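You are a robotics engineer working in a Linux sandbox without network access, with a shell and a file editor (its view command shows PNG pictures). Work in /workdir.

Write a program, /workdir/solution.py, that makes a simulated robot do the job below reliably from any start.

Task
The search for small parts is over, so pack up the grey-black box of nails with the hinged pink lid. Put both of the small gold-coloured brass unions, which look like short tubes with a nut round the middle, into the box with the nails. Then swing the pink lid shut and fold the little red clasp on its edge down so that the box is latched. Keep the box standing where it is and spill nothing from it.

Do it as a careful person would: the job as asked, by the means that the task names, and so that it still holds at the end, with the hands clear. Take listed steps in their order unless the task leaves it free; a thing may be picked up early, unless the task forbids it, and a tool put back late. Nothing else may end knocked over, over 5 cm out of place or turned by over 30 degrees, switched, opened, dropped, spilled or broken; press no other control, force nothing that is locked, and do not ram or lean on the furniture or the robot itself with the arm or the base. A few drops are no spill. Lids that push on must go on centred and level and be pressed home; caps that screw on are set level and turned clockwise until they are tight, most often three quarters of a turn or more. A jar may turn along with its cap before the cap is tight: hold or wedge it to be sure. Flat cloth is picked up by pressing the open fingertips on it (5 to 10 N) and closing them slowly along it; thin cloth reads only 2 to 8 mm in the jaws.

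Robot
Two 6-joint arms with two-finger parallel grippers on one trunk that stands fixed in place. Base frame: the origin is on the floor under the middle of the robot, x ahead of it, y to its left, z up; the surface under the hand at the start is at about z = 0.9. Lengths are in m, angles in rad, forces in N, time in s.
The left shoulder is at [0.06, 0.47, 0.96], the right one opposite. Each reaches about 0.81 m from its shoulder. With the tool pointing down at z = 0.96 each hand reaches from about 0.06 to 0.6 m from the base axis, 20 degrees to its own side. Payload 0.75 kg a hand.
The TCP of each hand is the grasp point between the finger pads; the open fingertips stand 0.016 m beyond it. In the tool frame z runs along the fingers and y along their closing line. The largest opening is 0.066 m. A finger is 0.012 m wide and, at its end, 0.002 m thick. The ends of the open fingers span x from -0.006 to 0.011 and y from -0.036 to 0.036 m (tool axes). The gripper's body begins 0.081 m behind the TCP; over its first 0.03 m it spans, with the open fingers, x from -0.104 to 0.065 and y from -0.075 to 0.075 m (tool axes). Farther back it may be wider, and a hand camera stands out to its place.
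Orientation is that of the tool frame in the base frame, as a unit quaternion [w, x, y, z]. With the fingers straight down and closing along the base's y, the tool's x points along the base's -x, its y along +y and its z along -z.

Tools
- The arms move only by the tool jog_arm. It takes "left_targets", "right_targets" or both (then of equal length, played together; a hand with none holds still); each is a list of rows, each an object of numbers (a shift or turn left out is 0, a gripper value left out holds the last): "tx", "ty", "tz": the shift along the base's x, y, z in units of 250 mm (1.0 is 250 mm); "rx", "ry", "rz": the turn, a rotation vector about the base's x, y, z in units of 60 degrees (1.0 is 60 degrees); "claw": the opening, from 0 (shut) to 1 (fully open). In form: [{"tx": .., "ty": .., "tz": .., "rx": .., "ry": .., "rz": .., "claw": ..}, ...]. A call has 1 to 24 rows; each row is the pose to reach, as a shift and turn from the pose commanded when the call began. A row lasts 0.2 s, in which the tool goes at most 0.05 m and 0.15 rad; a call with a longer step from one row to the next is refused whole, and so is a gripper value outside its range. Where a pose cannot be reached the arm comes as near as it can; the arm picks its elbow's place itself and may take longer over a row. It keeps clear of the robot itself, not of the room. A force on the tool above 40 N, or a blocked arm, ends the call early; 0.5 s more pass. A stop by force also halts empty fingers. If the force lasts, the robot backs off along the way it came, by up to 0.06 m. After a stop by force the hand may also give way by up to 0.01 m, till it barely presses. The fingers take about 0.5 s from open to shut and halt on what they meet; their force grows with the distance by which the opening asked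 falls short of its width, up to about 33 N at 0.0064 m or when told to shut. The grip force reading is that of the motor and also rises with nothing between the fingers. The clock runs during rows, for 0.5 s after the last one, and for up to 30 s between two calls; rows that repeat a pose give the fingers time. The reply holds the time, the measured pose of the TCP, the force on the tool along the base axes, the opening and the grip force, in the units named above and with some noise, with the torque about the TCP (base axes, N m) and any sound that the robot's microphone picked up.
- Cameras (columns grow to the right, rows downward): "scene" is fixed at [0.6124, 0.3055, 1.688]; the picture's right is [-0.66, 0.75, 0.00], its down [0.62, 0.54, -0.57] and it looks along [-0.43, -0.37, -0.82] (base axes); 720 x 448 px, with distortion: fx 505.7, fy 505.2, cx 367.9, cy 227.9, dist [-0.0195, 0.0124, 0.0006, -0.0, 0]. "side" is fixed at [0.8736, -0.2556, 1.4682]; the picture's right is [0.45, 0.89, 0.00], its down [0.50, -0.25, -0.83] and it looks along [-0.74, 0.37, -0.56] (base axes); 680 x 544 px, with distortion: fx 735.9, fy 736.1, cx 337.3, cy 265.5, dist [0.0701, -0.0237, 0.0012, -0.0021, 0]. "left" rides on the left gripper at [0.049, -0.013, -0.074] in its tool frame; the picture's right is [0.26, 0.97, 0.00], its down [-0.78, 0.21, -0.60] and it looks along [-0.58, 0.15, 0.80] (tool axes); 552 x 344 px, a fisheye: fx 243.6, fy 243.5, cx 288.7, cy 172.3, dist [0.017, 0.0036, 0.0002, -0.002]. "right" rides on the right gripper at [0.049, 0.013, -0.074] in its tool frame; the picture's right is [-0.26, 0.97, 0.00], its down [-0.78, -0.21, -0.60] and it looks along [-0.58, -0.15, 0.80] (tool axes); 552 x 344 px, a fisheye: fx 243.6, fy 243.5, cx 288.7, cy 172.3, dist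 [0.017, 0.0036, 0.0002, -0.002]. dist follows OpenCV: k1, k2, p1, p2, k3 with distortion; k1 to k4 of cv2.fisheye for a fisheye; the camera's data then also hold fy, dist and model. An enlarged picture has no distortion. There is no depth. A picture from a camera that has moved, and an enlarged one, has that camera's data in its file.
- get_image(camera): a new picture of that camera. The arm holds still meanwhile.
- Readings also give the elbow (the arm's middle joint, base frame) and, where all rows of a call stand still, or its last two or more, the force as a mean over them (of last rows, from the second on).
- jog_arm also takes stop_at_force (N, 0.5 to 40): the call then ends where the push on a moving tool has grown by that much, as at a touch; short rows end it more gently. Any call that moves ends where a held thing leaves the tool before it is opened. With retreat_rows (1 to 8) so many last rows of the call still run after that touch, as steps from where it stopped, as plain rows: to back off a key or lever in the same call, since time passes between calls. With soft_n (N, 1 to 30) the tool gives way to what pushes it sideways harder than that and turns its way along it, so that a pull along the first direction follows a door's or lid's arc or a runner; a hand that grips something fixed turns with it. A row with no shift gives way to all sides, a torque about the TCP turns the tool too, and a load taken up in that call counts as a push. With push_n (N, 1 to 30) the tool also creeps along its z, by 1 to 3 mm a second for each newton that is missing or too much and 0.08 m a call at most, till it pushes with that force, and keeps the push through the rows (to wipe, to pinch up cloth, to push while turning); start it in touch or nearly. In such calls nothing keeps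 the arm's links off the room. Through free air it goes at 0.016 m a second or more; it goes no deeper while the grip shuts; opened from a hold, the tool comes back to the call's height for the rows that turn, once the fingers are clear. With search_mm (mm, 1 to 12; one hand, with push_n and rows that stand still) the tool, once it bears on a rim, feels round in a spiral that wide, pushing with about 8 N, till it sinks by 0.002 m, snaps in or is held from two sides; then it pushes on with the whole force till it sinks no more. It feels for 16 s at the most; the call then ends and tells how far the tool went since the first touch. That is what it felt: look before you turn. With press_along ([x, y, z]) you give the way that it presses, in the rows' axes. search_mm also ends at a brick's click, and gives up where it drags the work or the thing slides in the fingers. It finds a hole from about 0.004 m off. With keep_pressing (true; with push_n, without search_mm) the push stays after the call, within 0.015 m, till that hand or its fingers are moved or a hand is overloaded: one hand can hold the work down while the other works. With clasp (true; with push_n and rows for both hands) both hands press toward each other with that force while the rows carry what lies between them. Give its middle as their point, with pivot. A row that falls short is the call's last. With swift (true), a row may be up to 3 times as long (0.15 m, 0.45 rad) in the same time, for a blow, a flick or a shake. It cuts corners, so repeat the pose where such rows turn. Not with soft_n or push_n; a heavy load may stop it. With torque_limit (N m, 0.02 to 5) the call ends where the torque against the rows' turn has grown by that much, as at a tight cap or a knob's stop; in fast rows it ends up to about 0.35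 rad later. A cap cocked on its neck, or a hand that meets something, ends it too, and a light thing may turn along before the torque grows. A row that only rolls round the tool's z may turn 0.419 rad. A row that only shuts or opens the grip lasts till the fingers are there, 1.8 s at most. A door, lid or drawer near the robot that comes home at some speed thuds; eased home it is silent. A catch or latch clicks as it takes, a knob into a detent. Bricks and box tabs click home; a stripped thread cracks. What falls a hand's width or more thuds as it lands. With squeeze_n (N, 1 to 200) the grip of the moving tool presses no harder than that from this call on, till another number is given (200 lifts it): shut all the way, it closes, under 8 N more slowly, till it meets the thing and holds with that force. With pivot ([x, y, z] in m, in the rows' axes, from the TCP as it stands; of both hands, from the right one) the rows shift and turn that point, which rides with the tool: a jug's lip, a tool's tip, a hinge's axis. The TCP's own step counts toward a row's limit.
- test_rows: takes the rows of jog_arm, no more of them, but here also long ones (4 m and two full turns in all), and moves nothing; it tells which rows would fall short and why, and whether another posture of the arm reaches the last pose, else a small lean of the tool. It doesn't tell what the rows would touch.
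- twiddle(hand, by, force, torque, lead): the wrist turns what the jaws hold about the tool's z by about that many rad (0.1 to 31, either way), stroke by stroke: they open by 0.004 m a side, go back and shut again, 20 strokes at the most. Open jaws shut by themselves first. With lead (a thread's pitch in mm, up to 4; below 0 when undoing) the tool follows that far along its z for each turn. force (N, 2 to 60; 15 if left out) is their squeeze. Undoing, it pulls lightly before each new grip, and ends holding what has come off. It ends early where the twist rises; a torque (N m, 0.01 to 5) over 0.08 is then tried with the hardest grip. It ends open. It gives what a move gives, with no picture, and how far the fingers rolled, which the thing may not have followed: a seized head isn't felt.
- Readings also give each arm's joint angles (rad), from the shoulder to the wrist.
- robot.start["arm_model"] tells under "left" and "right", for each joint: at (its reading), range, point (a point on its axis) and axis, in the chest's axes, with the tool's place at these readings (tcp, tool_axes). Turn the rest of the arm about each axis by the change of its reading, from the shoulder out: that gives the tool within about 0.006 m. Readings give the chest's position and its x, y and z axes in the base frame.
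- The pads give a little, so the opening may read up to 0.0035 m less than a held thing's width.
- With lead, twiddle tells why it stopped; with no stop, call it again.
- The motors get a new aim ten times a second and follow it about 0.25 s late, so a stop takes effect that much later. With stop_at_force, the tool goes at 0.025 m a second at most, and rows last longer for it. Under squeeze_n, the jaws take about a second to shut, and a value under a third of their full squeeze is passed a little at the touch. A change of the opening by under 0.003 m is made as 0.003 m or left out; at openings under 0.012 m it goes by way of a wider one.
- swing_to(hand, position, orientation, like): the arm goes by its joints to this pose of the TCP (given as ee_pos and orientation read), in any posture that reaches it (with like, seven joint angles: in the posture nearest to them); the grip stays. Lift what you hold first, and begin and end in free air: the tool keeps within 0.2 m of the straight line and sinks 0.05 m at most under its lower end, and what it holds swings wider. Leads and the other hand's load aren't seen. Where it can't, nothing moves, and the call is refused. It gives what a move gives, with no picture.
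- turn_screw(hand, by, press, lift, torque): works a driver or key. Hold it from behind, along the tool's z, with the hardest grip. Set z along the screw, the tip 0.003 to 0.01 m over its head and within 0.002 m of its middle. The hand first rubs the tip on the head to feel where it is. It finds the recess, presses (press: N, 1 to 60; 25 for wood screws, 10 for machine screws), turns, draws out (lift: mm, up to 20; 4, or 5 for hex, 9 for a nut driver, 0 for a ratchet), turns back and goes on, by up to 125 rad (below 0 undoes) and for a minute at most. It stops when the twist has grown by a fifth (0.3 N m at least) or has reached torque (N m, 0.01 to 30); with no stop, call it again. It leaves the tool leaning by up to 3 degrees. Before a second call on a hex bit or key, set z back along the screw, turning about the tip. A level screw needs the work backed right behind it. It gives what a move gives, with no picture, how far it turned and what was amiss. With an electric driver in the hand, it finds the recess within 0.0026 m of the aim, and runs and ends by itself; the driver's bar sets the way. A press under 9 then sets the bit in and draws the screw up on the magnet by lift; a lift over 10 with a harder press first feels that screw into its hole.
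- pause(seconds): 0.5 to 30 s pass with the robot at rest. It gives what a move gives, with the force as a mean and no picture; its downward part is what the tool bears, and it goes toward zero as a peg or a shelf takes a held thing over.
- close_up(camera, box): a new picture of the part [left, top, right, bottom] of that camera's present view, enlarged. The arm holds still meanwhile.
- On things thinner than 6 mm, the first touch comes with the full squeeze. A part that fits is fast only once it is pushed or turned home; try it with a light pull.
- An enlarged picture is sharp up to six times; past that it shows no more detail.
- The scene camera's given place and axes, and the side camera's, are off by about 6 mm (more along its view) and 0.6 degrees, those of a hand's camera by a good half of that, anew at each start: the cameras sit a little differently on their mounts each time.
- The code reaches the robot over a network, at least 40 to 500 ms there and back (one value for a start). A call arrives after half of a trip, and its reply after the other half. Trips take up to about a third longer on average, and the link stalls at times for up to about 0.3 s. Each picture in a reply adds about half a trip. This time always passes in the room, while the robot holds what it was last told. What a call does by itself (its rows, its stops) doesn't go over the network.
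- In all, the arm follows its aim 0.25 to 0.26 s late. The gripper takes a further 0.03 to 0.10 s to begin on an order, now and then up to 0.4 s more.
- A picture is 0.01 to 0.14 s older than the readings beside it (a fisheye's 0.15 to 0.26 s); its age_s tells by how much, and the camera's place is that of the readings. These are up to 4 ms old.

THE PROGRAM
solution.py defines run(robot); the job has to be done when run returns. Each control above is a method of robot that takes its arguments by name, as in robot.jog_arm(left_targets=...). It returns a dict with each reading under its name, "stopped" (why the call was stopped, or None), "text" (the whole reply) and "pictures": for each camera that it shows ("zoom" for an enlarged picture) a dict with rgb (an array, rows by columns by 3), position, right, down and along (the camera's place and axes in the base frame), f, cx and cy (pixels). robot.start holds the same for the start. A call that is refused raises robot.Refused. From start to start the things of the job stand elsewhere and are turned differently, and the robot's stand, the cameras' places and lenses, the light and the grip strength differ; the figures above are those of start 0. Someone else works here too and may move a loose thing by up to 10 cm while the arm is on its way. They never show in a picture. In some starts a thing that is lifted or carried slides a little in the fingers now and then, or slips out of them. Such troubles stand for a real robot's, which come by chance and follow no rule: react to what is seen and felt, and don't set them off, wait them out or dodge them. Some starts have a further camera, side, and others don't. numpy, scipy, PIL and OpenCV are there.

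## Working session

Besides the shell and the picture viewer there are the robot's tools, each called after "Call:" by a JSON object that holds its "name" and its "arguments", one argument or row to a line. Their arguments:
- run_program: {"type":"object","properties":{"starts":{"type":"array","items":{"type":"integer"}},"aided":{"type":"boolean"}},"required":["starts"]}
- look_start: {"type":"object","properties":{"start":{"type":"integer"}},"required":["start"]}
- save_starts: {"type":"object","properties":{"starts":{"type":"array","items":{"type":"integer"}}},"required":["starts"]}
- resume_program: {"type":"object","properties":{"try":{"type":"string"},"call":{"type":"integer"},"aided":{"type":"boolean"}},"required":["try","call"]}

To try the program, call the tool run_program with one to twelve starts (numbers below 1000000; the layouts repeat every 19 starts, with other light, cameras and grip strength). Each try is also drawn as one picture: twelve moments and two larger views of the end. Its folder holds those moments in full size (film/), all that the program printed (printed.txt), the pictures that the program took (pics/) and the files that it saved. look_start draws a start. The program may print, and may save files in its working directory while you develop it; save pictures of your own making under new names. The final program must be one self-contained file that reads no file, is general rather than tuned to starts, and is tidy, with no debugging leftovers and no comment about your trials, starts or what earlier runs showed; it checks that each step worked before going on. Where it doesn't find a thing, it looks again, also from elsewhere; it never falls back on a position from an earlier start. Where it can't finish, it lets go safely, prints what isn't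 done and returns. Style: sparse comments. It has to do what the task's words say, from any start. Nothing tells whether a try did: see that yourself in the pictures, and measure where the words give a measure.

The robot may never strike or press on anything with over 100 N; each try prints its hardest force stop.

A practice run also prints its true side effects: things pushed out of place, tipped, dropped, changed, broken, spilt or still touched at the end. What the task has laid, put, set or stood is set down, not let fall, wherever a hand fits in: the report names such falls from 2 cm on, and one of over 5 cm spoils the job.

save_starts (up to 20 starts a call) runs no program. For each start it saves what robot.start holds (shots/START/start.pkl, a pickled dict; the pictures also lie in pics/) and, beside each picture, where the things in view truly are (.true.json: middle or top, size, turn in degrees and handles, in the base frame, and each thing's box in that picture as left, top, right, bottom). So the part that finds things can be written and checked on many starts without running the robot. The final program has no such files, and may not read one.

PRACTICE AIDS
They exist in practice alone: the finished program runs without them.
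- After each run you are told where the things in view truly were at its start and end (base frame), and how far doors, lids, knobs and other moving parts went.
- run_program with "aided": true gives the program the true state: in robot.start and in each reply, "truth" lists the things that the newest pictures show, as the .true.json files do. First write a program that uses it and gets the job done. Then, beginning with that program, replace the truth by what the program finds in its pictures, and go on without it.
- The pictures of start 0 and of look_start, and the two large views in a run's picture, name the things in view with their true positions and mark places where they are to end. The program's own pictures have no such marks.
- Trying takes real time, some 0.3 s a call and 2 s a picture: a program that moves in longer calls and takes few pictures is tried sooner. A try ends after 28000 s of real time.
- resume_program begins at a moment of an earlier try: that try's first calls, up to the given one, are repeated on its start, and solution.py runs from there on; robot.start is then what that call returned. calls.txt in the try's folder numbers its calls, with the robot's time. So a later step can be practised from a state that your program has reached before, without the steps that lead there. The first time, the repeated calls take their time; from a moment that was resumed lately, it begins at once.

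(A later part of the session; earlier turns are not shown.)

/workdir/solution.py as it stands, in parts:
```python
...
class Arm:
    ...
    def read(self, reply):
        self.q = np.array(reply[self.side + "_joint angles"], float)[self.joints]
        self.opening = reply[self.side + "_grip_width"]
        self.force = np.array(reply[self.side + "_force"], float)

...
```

View /tmp/v1044.png

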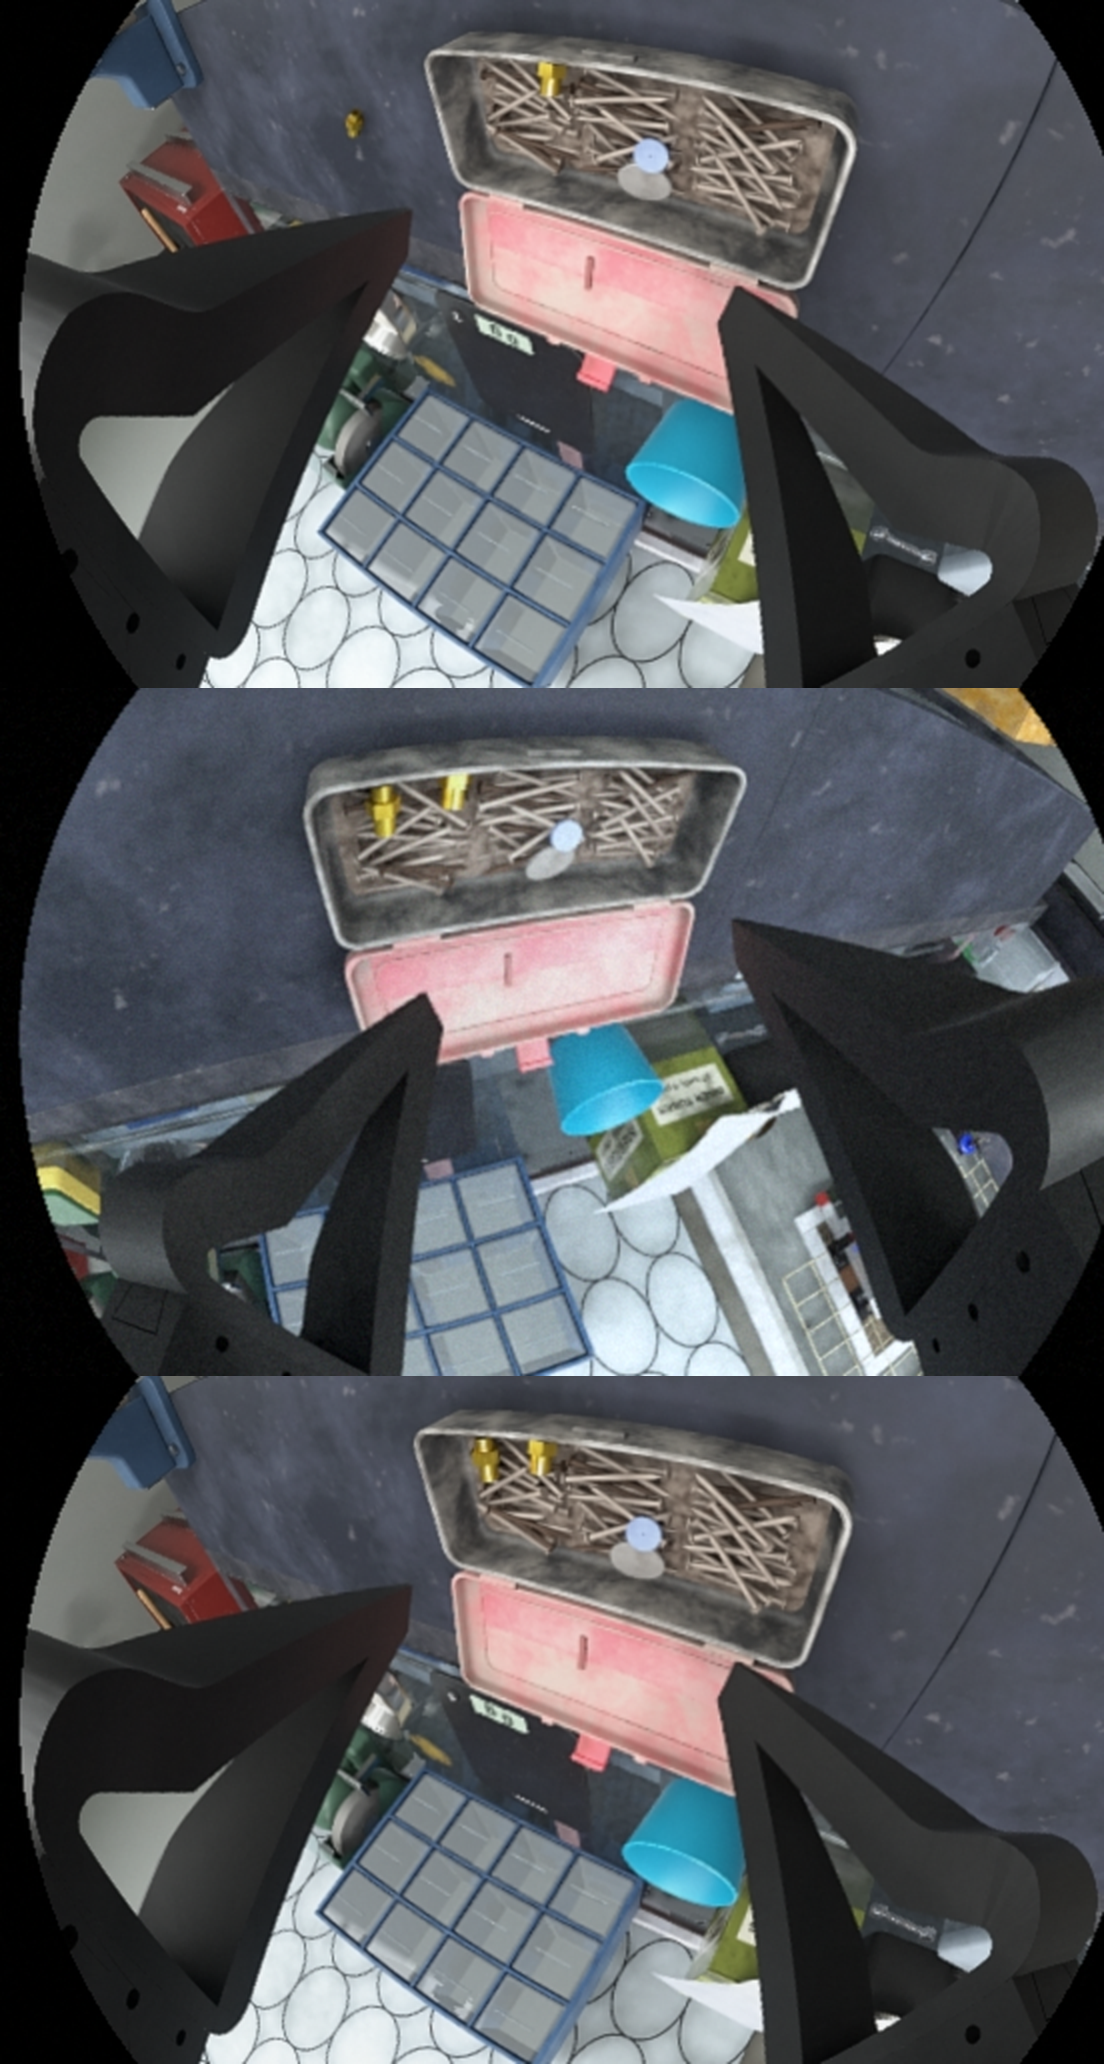

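View /workdir/runs/078_start1044/film.png

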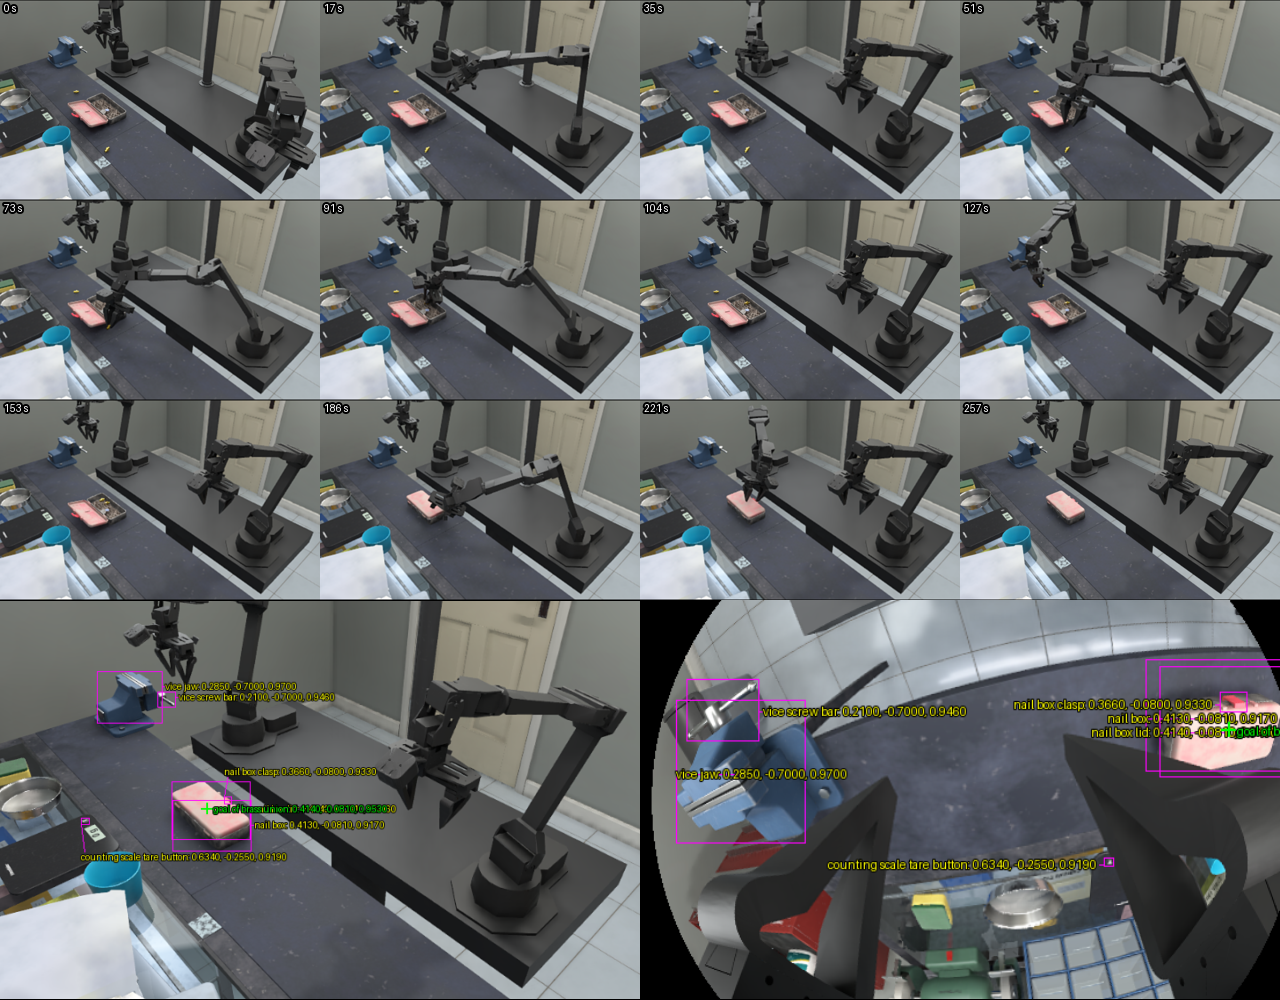

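```bash
cd /workdir; for d in runs/077_* runs/078_*; do echo $d; ls $d/pics | grep png | sed 's/.png//' | tr '\n' ' '; echo; cat $d/printed.txt; done; wc -l solution.py; grep -n "^def \|^class \|    def " solution.py
```

```text
runs/077_start1036
000_left 000_right 000_scene 000_side 002_scene 003_side 007_left 011_left 017_right 021_right 023_scene 024_side 027_right 031_right 042_right 054_right 057_scene 058_side 062_left 066_left 071_left 093_left 103_left 113_left 122_left 126_left 141_left 146_right 166_right 
Both unions are in the box, and the box is shut and latched.
runs/077_start1037
000_left 000_right 000_scene 000_side 002_scene 003_side 007_left 011_left 017_right 021_right 024_scene 025_side 028_right 033_right 037_right 041_right 056_right 068_right 070_scene 071_side 074_left 079_left 097_left 108_left 112_left 128_left 133_right 152_right 
Both unions are in the box, and the box is shut and latched.
runs/077_start1038
000_left 000_right 000_scene 000_side 002_scene 003_side 007_left 011_left 017_right 021_right 023_scene 024_side 028_left 033_left 045_left 057_left 060_scene 061_side 065_right 068_right 073_right 085_right 096_right 101_left 119_left 124_right 145_right 
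Both unions are in the box, and the box is shut and latched.
runs/077_start1039
000_left 000_right 000_scene 000_side 002_scene 003_side 007_left 011_left 016_right 020_right 023_scene 024_side 027_left 031_left 047_left 059_left 061_scene 062_side 066_right 069_right 073_right 085_right 088_right 099_right 104_left 123_left 128_right 131_right 154_right 
Both unions are in the box, and the box is shut and latched.
runs/077_start1040
000_left 000_right 000_scene 000_side 002_scene 003_side 007_left 011_left 017_right 021_right 024_scene 025_side 029_left 033_left 051_left 063_left 066_scene 067_side 070_right 075_right 088_right 099_right 104_left 120_left 123_left 128_right 147_right 
Both unions are in the box, and the box is shut and latched.
runs/077_start1041
000_left 000_right 000_scene 000_side 002_scene 003_side 007_left 011_left 016_right 021_right 023_scene 024_side 028_right 032_right 049_right 060_right 063_scene 064_side 068_left 072_left 090_left 101_left 104_left 120_left 125_right 149_right 
Both unions are in the box, and the box is shut and latched.
runs/078_start1042
000_left 000_right 000_scene 000_side 002_scene 003_side 007_left 011_left 017_right 021_right 023_scene 024_side 028_left 032_left 048_left 059_left 063_scene 064_side 068_right 071_right 083_right 094_right 099_left 118_left 121_left 126_right 147_right 
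Both unions are in the box, and the box is shut and latched.
runs/078_start1043
000_left 000_right 000_scene 000_side 002_scene 003_side 007_left 011_left 017_right 021_right 023_scene 024_side 027_right 031_right 043_right 055_right 058_scene 059_side 062_left 066_left 081_left 092_left 095_left 117_left 122_right 143_right 
Both unions are in the box, and the box is shut and latched.
runs/078_start1044
000_left 000_right 000_scene 000_side 002_scene 003_side 007_left 011_left 017_right 021_right 023_scene 024_side 028_left 032_left 052_left 064_left 067_scene 068_side 071_right 075_right 087_right 098_right 103_left 122_left 127_right 150_right 
Both unions are in the box, and the box is shut and latched.
runs/078_start1045
000_left 000_right 000_scene 000_side 002_scene 003_side 007_left 011_left 017_right 021_right 024_scene 025_side 028_right 032_right 045_right 056_right 059_scene 060_side 063_left 067_left 083_left 094_left 097_left 114_left 119_right 140_right 
Both unions are in the box, and the box is shut and latched.
1279 solution.py
35:class Trouble(Exception):
39:def unit(v):
44:def angles(first, last, step):
48:def rot(v):
52:def rotvec(R):
56:def frame(z, y):
62:def between(a, b, step, turn=0.1):
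71:def rounded(half_x, half_y, radius, z, shift=0.0):
78:def swung(points, angle):
82:def outline(points, eye):
95:def box_edges(eye, lid_angle):
105:def finger_edges(opening):
117:def finger_points(opening, grow=0.0):
129:def palm_points():
137:def union_points(middle, axis):
142:def gap_to(points, low, high):
147:def gap_to_lid(points, lid_angle):
153:def gap_to_box(points, lid_angle):
157:def gap_to_hand(points, p, R):
163:def gap_to_walls(points, lid_angle):
171:def white_balance(picture):
178:class View:
179:    def __init__(self, picture, gains=1):
193:    def pixels(self, local):
207:    def project(self, points):
210:    def rays(self, uv):
216:    def colours(self, blur):
219:    def pink(self):
223:    def gold(self):
228:    def share(self, mask, points):
234:    def bright_red(self):
237:    def dark(self):
241:def sample(image, uv, order=1, outside=0.0):
245:class EdgeFit:
248:    def __init__(self, view, image, edges, p, R, spread):
252:    def pixels(self, points, d):
255:    def lines(self, d):
263:    def misses(self, points, uv, normal, d):
268:    def guesses(self):
289:    def measure(self, d, reach):
303:    def refine(self, d):
317:    def best(self):
321:class Belief:
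326:    def __init__(self):
330:    def box(self, x=None):
334:    def to_base(self, points):
338:    def to_box(self, points):
342:    def loosen(self, where, by):
345:    def box_may_have_moved(self, by):
348:    def put_box(self, x, y, yaw):
352:    def doubt_arm(self, first):
355:    def slopes(self, function):
359:    def learn(self, miss, noise):
365:    def fit(self, view, image, edges, camera, slack, least, share=0.78):
369:        def shift(x):
387:def locate_box(views, bench, lid_angle):
414:def gold_spots(view, height):
445:class Arm:
448:    def __init__(self, start, side, belief):
467:    def read(self, reply):
472:    def chain(self, q):
481:    def pose(self, q=None, x=None):
485:    def camera_on_hand(self, x):
489:    def camera(self, x):
493:    def hide_fingers(self, view, opening, margin):
500:    def unseen(self, points, p, R):
504:    def solve(self, p, R, q=None):
529:    def strain(self, poses):
539:    def path(self, poses, step, turn=0.1):
552:    def raised(self, q, height):
559:    def aims(self, path):
568:    def assume(self, aim):
571:    def row(self, pose, claw):
577:class Body:
580:    def __init__(self, robot):
588:    def bench(self):
591:    def take(self, reply):
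597:    def drive(self, aims, openings=None, **options):
620:    def follow(self, paths, free=True, **options):
629:    def move(self, arm, poses, step=0.015, tolerance=None, **options):
639:    def overhead(self, arm, p, R):
654:    def travel(self, arm, p, R, opening=None, tolerance=0.004):
661:    def grip(self, arm, opening, squeeze=FULL_SQUEEZE):
666:    def ease(self, arm, aim):
670:    def press(self, arm, depth):
676:    def park(self, *arms):
685:    def picture(self, name):
688:    def look(self, arm, least=30, share=0.78):
705:        def camera(x):
718:def cheapest(options, extra_cost):
730:def leaning(arm, p, yaw, tilt):
736:def tip_height(R, opening):
741:def lie_in_fingers(R, axis):
746:class Job(Body):
747:    def __init__(self, robot):
752:    def crowding(self, poses, opening, load=(), gap=gap_to_box):
766:    def nearest_arm(self, p):
769:    def other(self, arm):
772:    def in_box(self, p, margin=0.0):
777:    def viewpoint(self, arm, targets, distance, closing=None, wanted=None):
785:        def extra_cost(pose):
793:    def find_box(self, views=()):
805:    def study_box(self, arm, distance=0.14, closing=Y):
829:    def survey(self):
846:    def count_inside(self, arm):
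858:    def loose_spots(self, view, doubt):
862:    def leads(self):
876:    def spot_near(self, arm, p, within):
880:    def find_union(self):
897:    def grasp_poses(self, spot, R):
903:    def plan_grasp(self, spot, current=None):
918:        def extra_cost(option):
926:    def pick(self, spot):
955:    def pick_behind_box(self, arm):
964:    def search_under_lid(self):
986:    def touch_down(self, arm, pose):
995:    def holds(self, arm):
998:    def let_go(self, arm, opening):
1005:    def plan_carry(self, arm, p, R):
1013:        def way(vias):
1019:        def crowding_inside(poses):
1022:        def extra_cost(way):
1031:    def plan_drop(self, arm):
1048:    def carry(self, arm, way):
1054:    def lower(self, arm, p, R):
1062:    def load_has_slid(self, arm, view):
1073:    def deliver(self, arm):
1092:    def pack(self):
1107:    def lid_sweep(self, side, dip, swing, flip, until=0.12):
1125:    def plan_lid(self, arms):
1131:        def extra_cost(option):
1138:    def take_lid(self, arm, poses, openings, outward):
1144:    def lead_lid(self, arm, poses, openings, n=21):
1150:    def leave_lid(self, arm, outward):
1154:    def swing_lid(self, arm, poses, openings, outward):
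1164:    def shut_lid(self):
1181:    def pinch_pose(self, R, point, opening):
1185:    def plan_pinch(self, slope):
1191:        def extra_cost(option):
1197:    def pinch_clasp(self, arm, R):
1218:    def clasp_angle(self, arm):
1227:    def latch(self):
1245:    def withdraw(self):
1254:    def attempt(self, step, *arguments):
1262:    def achieve(self, step):
1270:def run(robot):
```

```bash
cd /workdir; sed -n 920,1106p solution.py; sed -n 1160,1279p solution.py
```

```text
            hover, low = self.grasp_poses(spot, R)
            cost = self.crowding([hover] + between(hover, low, 0.02), opening)
            return cost + arm.strain([hover, low]) if cost < np.inf else cost

        return cheapest(options, extra_cost)[0]

    def pick(self, spot):
        """Tries to take the union, and returns the arm that it used."""
        arm = None
        for _ in range(4):
            plan = spot and self.plan_grasp(spot, arm)
            if plan is None:
                return arm
            arm, R, opening = plan
            self.park(self.other(arm))
            self.travel(arm, *self.grasp_poses(spot, R)[0], opening)
            before, spot = spot, self.spot_near(arm, spot.middle, 0.14)
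            if spot and np.linalg.norm(spot.middle - before.middle) < 0.008 and abs(spot.axis @ before.axis) > 0.97:
                break
        else:
            return arm
        hover, low = self.taken_from = self.grasp_poses(spot, R)
        self.load = union_points((spot.middle - low[0]) @ R, lie_in_fingers(R, spot.axis))
        near = (low[0] + 0.36 * (hover[0] - low[0]), R)
        if self.move(arm, [hover, near], 0.01, 0.002) and self.touch_down(arm, low):
            self.grip(arm, 0)
            if self.holds(arm):
                height = tip_height(R, arm.opening)
                self.belief.learn(lambda x: arm.pose(x=x)[0][2] - height - x[26], 0.0012)
                if self.move(arm, [hover], 0.008, 0.004) and self.holds(arm):
                    return arm
        self.let_go(arm, opening)
        self.belief.doubt_arm(arm.first)
        return arm

    def pick_behind_box(self, arm):
        ground = self.belief.to_base([[x, y, 0] for x in (0.06, 0.13) for y in (-0.09, -0.03, 0.03, 0.09)])
        for distance in (0.11, 0.14, 0.12):
            pose = self.viewpoint(arm, ground, distance, wanted=ground)
            if pose is None or self.holds(arm):
                return
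            self.travel(arm, *pose, MAX_OPENING, tolerance=None)
            self.pick(self.spot_near(arm, ground.mean(0), 0.16))

    def search_under_lid(self):
        """One hand holds the lid out of the way while the other takes a union from there; returns that other."""
        for holder, *way in filter(None, (self.plan_lid([arm]) for arm in self.arms)):
            arm = self.other(holder)
            self.study_box(holder)
            if self.lid_angle == 0:
                break
            poses, openings, outward = self.lid_sweep(*way, LID_HELD)
            if self.take_lid(holder, poses, openings, outward):
                self.lid_holder, self.lid_angle = holder, LID_HELD
                self.attempt(self.pick_behind_box, arm)
                self.attempt(self.park, arm)
                self.lid_holder, self.lid_angle = None, LID_OPEN
                self.lead_lid(holder, poses[::-1], openings[::-1], n=3)
            self.leave_lid(holder, outward)
            self.belief.box_may_have_moved(0.006)
            if self.holds(arm):
                self.taken_from = [(p - 0.15 * outward, R) for p, R in self.taken_from]
                self.study_box(arm)
                return arm
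        raise Trouble("a union was not found where a hand can take it")

    def touch_down(self, arm, pose):
        """Sets the fingertips lightly on the bench. False if they meet something well above it."""
        going = self.move(arm, [pose], 0.004, free=False)
        for _ in range(4):
            if not going or arm.force[2] > 9.5:
                break
            going = self.press(arm, 0.003)
        return going and arm.pose()[0][2] - pose[0][2] < 0.008

    def holds(self, arm):
        return arm.claw == 0 and 0.004 < arm.opening < UNION_LENGTH + 0.005

    def let_go(self, arm, opening):
        self.grip(arm, opening)
        p, R = arm.pose()
        rise, way = self.bench + CARRY_HEIGHT + 0.004 - p[2], UP if self.in_box(p) else -R[:, 2]
        if rise > 0:
            self.move(arm, [(p + way * rise / way[2], R)], 0.01)

    def plan_carry(self, arm, p, R):
        """A low way from here to this pose in the box that passes beside the lid, and its cost."""
        start, middle = arm.pose(), self.load.mean(0)
        x, y, _ = self.belief.to_box(start[0])
        beside = np.sign(y) * (BODY[1] + 0.045)
        routes = ((0, []), (0.1, [[0, beside, CARRY_HEIGHT]]),
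                  (0.2, [[x, beside, CARRY_HEIGHT], [0, beside, CARRY_HEIGHT]]), (5, [[x, y, 0.095], [0, 0, 0.095]]))

        def way(vias):
            points = self.belief.to_base(vias + [[*self.belief.to_box(p + R @ middle)[:2], CARRY_HEIGHT]])
            spin = rotvec(R @ start[1].T) / len(points)
            turns = [rot(spin * (i + 1)) @ start[1] for i in range(len(points))]
            return [(point - turn @ middle, turn) for point, turn in zip(points, turns)] + [(p, R)]

        def crowding_inside(poses):
            return self.crowding(poses, arm.opening + 0.008, self.load, gap_to_walls)

        def extra_cost(way):
            legs = [between(a, b, 0.02, 0.3) for a, b in zip([start] + way, way)]
            cost = sum(self.crowding(leg, arm.opening, self.load) for leg in legs[:-1]) + crowding_inside(legs[-1])
            return cost + arm.strain(sum(legs, [start])) if cost < np.inf else cost

        if crowding_inside([(p, R)]) == np.inf or arm.strain([(p, R)]) == np.inf:
            return None, np.inf
        return cheapest([(detour, way(vias)) for detour, vias in routes], extra_cost)

    def plan_drop(self, arm):
        """Chooses a free place and the pose that leaves the union the shortest fall there."""
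        options, R0 = [], arm.pose()[1]
        points = np.vstack([*finger_points(arm.opening + 0.006), self.load])
        for (x, y, risk), inset in itertools.product(PLACES, (0, 0.002, 0.004, 0.006, 0.009, 0.014)):
            p = self.belief.to_base([x + inset, y, RELEASE_HEIGHT])
            taken = sum(max(0, 0.022 - np.linalg.norm((p - q)[:2])) for q in self.inside + self.laid)
            cost = risk + 1000 * taken + 200 * inset + 30 * np.linalg.norm(p - arm.shoulder)
            for yaw, tilt in itertools.product(angles(-150, 150, 15), angles(0, 40, 5)):
                R = leaning(arm, p, yaw, tilt)
                middle = R @ self.load.mean(0)
                height = middle[2] - (points @ R[2]).min()
                pose = p + height * UP - middle, R
                options.append((cost + 200 * height + tilt ** 2 + 0.3 * np.linalg.norm(R - R0), pose))
        pose = cheapest(options, lambda pose: self.plan_carry(arm, *pose)[1])[0]
        return pose and self.plan_carry(arm, *pose)[0]

    def carry(self, arm, way):
        """Goes in short stages, so that the hand keeps its height. Tells whether it arrived with its load."""
        stages = [pose for a, b in zip([arm.pose()] + way, way) for pose in between(a, b, 0.05, 0.5)]
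        return all(self.move(arm, [pose], 0.012, 0.004 if pose is stages[-1] else None) and self.holds(arm)
                   for pose in stages)

    def lower(self, arm, p, R):
        """Goes down in ever shorter stages, each making up for the error of the last, unless it meets something."""
        for height in (0.026, 0.013, 0.005, 0):
            goal = p + height * UP
            if arm.pose()[0][2] > goal[2] + 0.001:
                if not self.move(arm, [(goal, R)], CREEP) or arm.pose()[0][2] > goal[2] + 0.004 + 0.4 * height:
                    return

    def load_has_slid(self, arm, view):
        """Looks whether the union has slid along its length in the fingers, and takes that in."""
        view.p, view.R = arm.camera_on_hand(self.belief.x)
        _, _, stats, centres = cv2.connectedComponentsWithStats(view.gold())
        slides = np.linspace(-0.012, 0.012, 25)[:, None] * unit(self.load[-1] - self.load[5])
        misses = np.linalg.norm(view.project(self.load.mean(0) + slides)[:, None] - centres[1:], axis=2)
        miss = np.min(misses, 1, initial=12, where=stats[1:, 4] > 300)
        slide = slides[np.argmin(np.hypot(miss / 2, np.linalg.norm(slides, axis=1) / 0.005))]
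        self.load = self.load + slide
        return np.linalg.norm(slide) > 0.0025

    def deliver(self, arm):
        belief, width = self.belief, arm.opening
        for last_try in (False, False, True):
            way = self.plan_drop(arm)
            if way is None:
                raise Trouble("there is no way to carry a union into the box")
            place, R = belief.to_box(way[-1][0]), way[-1][1]
            if not self.carry(arm, way[:-1]):
                break
            view, found = self.look(arm, 10, 0.55)
            if last_try or found and not self.load_has_slid(arm, view):
                self.lower(arm, belief.to_base(place), R)
                break
            if not found:
                self.study_box(arm)
        if self.holds(arm) and self.in_box(arm.pose()[0], 0.012):
            self.laid.append(arm.pose()[0])
        self.let_go(arm, width + 0.006)

    def pack(self):
        for _ in range(10):
            if min(len(self.inside), len(self.laid)) >= 2:
                return
            spot = self.find_union()
            if spot is None and max(len(self.inside), len(self.laid)) >= 2:
                return
            arm = self.pick(spot) if spot else self.search_under_lid()
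            if self.holds(arm):
                self.deliver(arm)
            self.count_inside(arm)
        raise Trouble(f"only {len(self.inside)} of the two unions got into the box")

    # The lid

            p = poses[-1][0] - 0.004 * UP
            self.move(arm, [(p + 0.007 * outward, R), (p + 0.016 * outward, R)], CREEP / 2)
            self.move(arm, [(p + 0.045 * outward + 0.02 * UP, R)], 0.008)

    def shut_lid(self):
        for _ in range(2):
            plan = self.plan_lid(self.arms)
            if plan is None:
                break
            arm, *way = plan
            self.study_box(arm)
            if self.lid_angle != 0:
                self.swing_lid(arm, *self.lid_sweep(*way))
                self.belief.box_may_have_moved(0.004)
                self.study_box(arm)
            if self.lid_angle == 0:
                return
        raise Trouble("the lid is not shut")

    # The clasp

    def pinch_pose(self, R, point, opening):
        """The hand's pose with its lower fingertip at this point of the box."""
        return self.belief.to_base(point) + R[:, 1] * np.sign(R[2, 1]) * opening / 2, R

    def plan_pinch(self, slope):
        options = []
        for arm, flip, lean in itertools.product(self.arms, (1, -1), (0, 0.2, -0.2, 0.4, -0.4)):
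            R = self.belief.box()[1] @ rot(-Y * slope) @ frame(-UP, flip * X) @ rot(Y * lean)
            options.append((2 * abs(lean), (arm, R)))

        def extra_cost(option):
            arm, R = option
            return arm.strain([self.pinch_pose(R, CLASP + [-0.02, 0, z], 0.06) for z in (0.05, 0, -0.03)])

        return cheapest(options, extra_cost)[0]

    def pinch_clasp(self, arm, R):
        """One finger folds the clasp; the other bears on the lid, so that the squeeze snaps the clasp home."""
        opening, self.heard = 0.056, ""
        points = [CLASP + rot(Y * angle) @ [-0.003, 0, -0.018] for angle in np.radians([85, 60, 42, 25])]
        points.append([-0.055, 0, LID_TOP - opening * abs(R[2, 1])])
        arc = [self.pinch_pose(R, point, opening) for point in points]
        self.travel(arm, arc[0][0] + 0.025 * UP, R, opening)
        going = (self.move(arm, [(arc[0][0] + 0.005 * UP, R)], 0.008, 0.002)
                 and self.move(arm, arc, CREEP, free=False) and self.press(arm, 0.009))
        for squeeze in (7, 10, 13, 17, 22, 27, 33):
            if going and "click" not in self.heard:
                going = np.linalg.norm(arm.force) > 30 or self.press(arm, 0.002)
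                self.grip(arm, 0.04, squeeze)
        # A slack grip would be wedged open with a jolt while the hand still presses down.
        self.grip(arm, arm.opening - 0.002, 3)
        p, R = arm.pose()
        self.ease(arm, arm.aims(arm.path([(p + 0.003 * UP, R)], 1))[-1])
        self.grip(arm, opening)
        self.move(arm, [(p - 0.05 * R[:, 2], R)], 0.008)
        self.belief.box_may_have_moved(0.004)

    def clasp_angle(self, arm):
        """How far the clasp stands off the wall, in degrees."""
        view = self.study_box(arm, 0.12)
        degrees = np.arange(-20, 71)
        ends = [[CLASP + rot(Y * np.radians(a)) @ [-0.004, y, -0.022] for y in (-0.005, 0, 0.005)] for a in degrees]
        r, g, _ = view.colours(0.5)
        redness = sample(r - g, view.project(self.belief.to_base(ends))).mean(1)
        return degrees[redness > redness.max() / 2].max() if redness.max() > 30 else np.inf

    def latch(self):
        clicked = False
        for slope in np.radians([26, 28, 23, 26]):
            plan = self.plan_pinch(slope)
            if plan is None:
                break
            self.study_box(plan[0], 0.12)
            if self.lid_angle != 0:
                self.shut_lid()
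                continue
            self.pinch_clasp(*plan)
            clicked |= "click" in self.heard
            if self.clasp_angle(plan[0]) < (9 if clicked else 4):
                return
        raise Trouble("the clasp is not latched")

    # The whole

    def withdraw(self):
        """Puts back what a hand still holds, and takes both hands away."""
        for arm in filter(self.holds, self.arms):
            hover, low = self.taken_from
            self.travel(arm, *hover)
            self.touch_down(arm, low)
            self.let_go(arm, arm.opening + 0.012)
        self.park(*self.arms)

    def attempt(self, step, *arguments):
        try:
            step(*arguments)
        except (Trouble, self.robot.Refused) as trouble:
            print("Held up:", trouble)
            return False
        return True

    def achieve(self, step):
        for _ in range(2):
            if self.attempt(step):
                return True
            self.attempt(self.withdraw)
        return False


def run(robot):
    job = Job(robot)
    steps = [("find the box", job.survey), ("put both unions into the box", job.pack), ("shut the lid", job.shut_lid),
             ("latch the clasp", job.latch), ("take the hands away", job.withdraw)]
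    while steps and job.achieve(steps[0][1]):
        steps.pop(0)
    if steps:
        print("Not done:", ", ".join(name for name, _ in steps))
    else:
        print("Both unions are in the box, and the box is shut and latched.")
```

```bash
cd /workdir; python3 -c "
from PIL import Image, ImageDraw
def sheet(items,out,cols=3):
    ims=[]
    for d,n in items:
        i=Image.open('runs/'+d+'/pics/'+n+'.png').convert('RGB')
        ImageDraw.Draw(i).text((4,4),d[-4:]+' '+n,fill=(255,255,0))
        ims.append(i)
    W,H=ims[0].size
    rows=(len(ims)+cols-1)//cols
    o=Image.new('RGB',(W*cols,H*rows))
    for k,i in enumerate(ims):o.paste(i.resize((W,H)),(W*(k%cols),H*(k//cols)))
    o.save(out)
a='077_start1036';b='077_start1039';c='077_start1037'
sheet([(a,x) for x in '062_left 066_left 071_left 093_left 103_left 113_left 122_left 126_left 141_left'.split()],'/tmp/v1036.png')
sheet([(b,x) for x in '069_right 073_right 085_right 088_right 099_right 154_right'.split()]+[(c,x) for x in '028_right 033_right 037_right 041_right 056_right 112_left'.split()],'/tmp/v1039.png')
"
```

```text
(no output)
```

View /tmp/v1036.png

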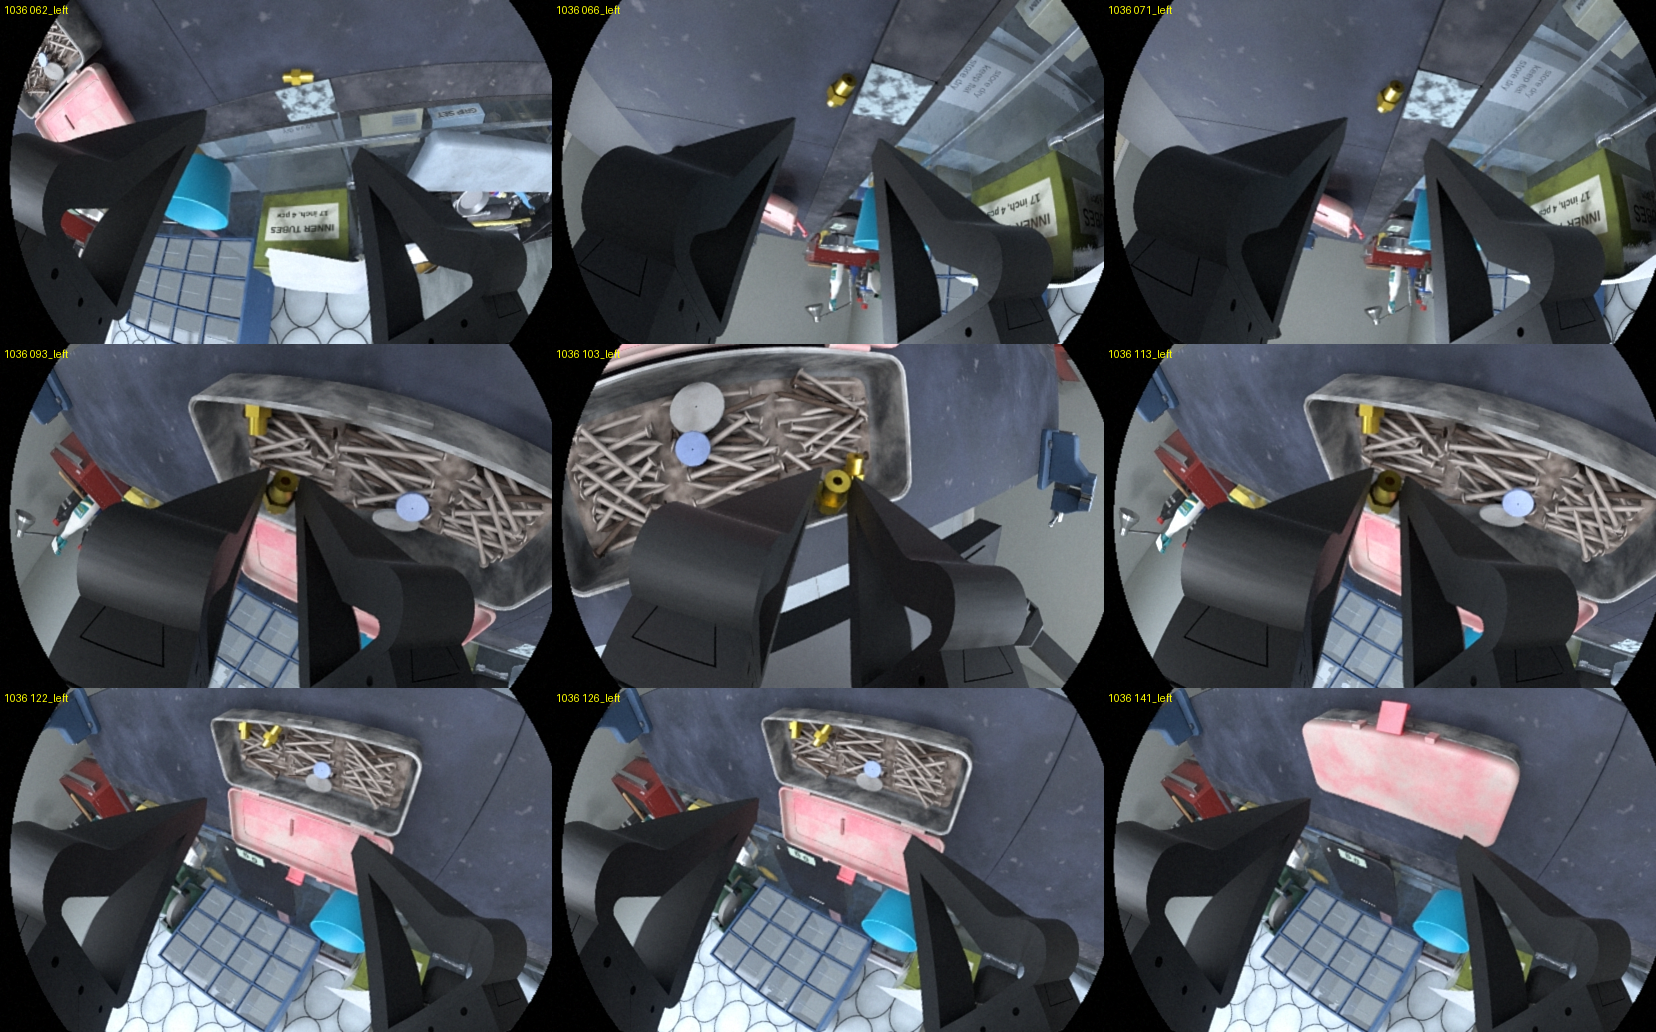

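View /tmp/v1039.png

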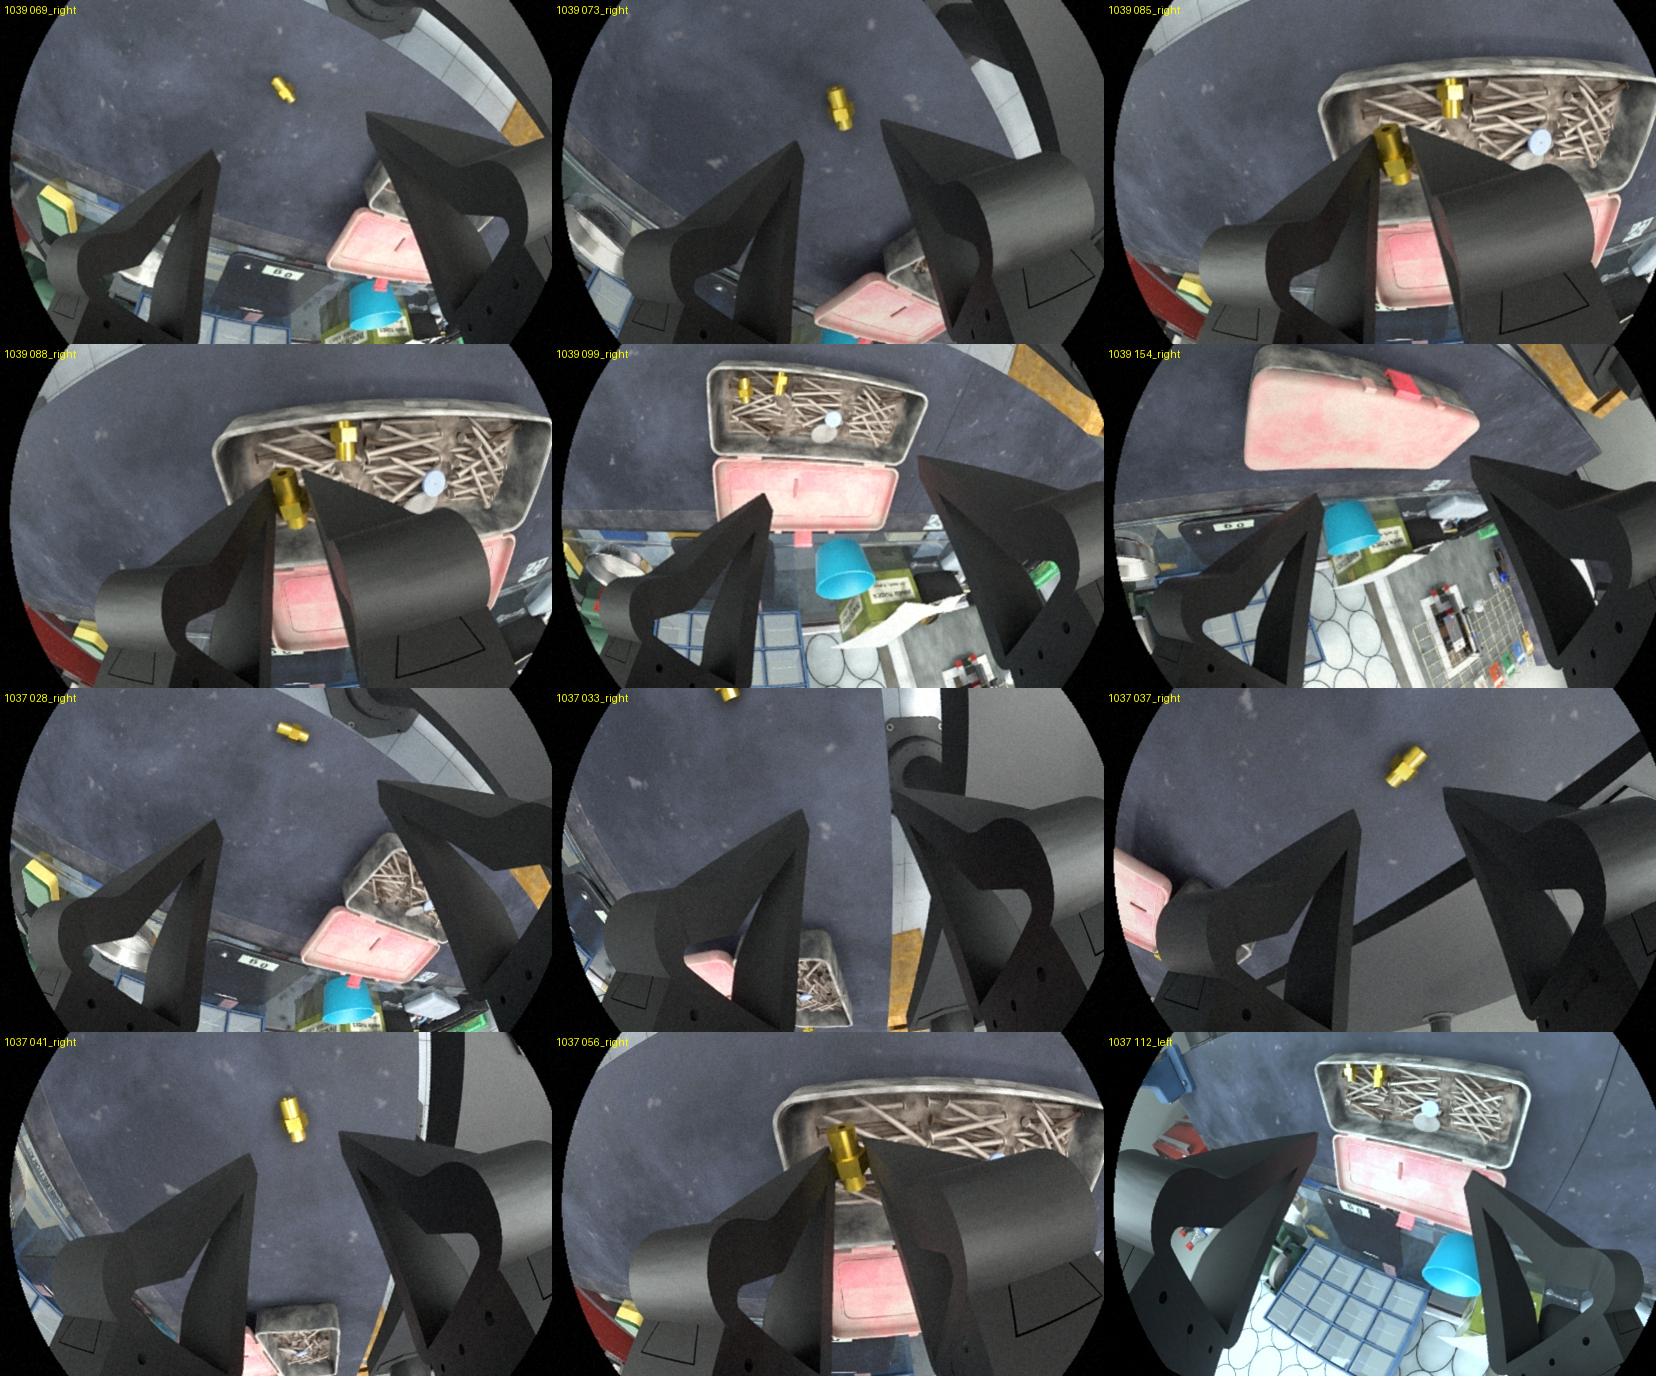

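```bash
cd /workdir; cmp solution.py runs/078_start1044/solution.py && cmp solution.py runs/077_start1036/solution.py && echo "identical to the tested file"; python3 -c "import ast;ast.parse(open('solution.py').read())" && echo parses; grep -n "open(\|pickle\|truth\|imwrite\|np.save\|np.load" solution.py; grep -n "^import\|^from\|print(" solution.py
```

```text
identical to the tested file
parses
2:import itertools
3:from collections import namedtuple
5:import cv2
6:import numpy as np
7:from scipy.ndimage import map_coordinates
8:from scipy.spatial import cKDTree
9:from scipy.spatial.transform import Rotation
1258:            print("Held up:", trouble)
1277:        print("Not done:", ", ".join(name for name, _ in steps))
1279:        print("Both unions are in the box, and the box is shut and latched.")
```

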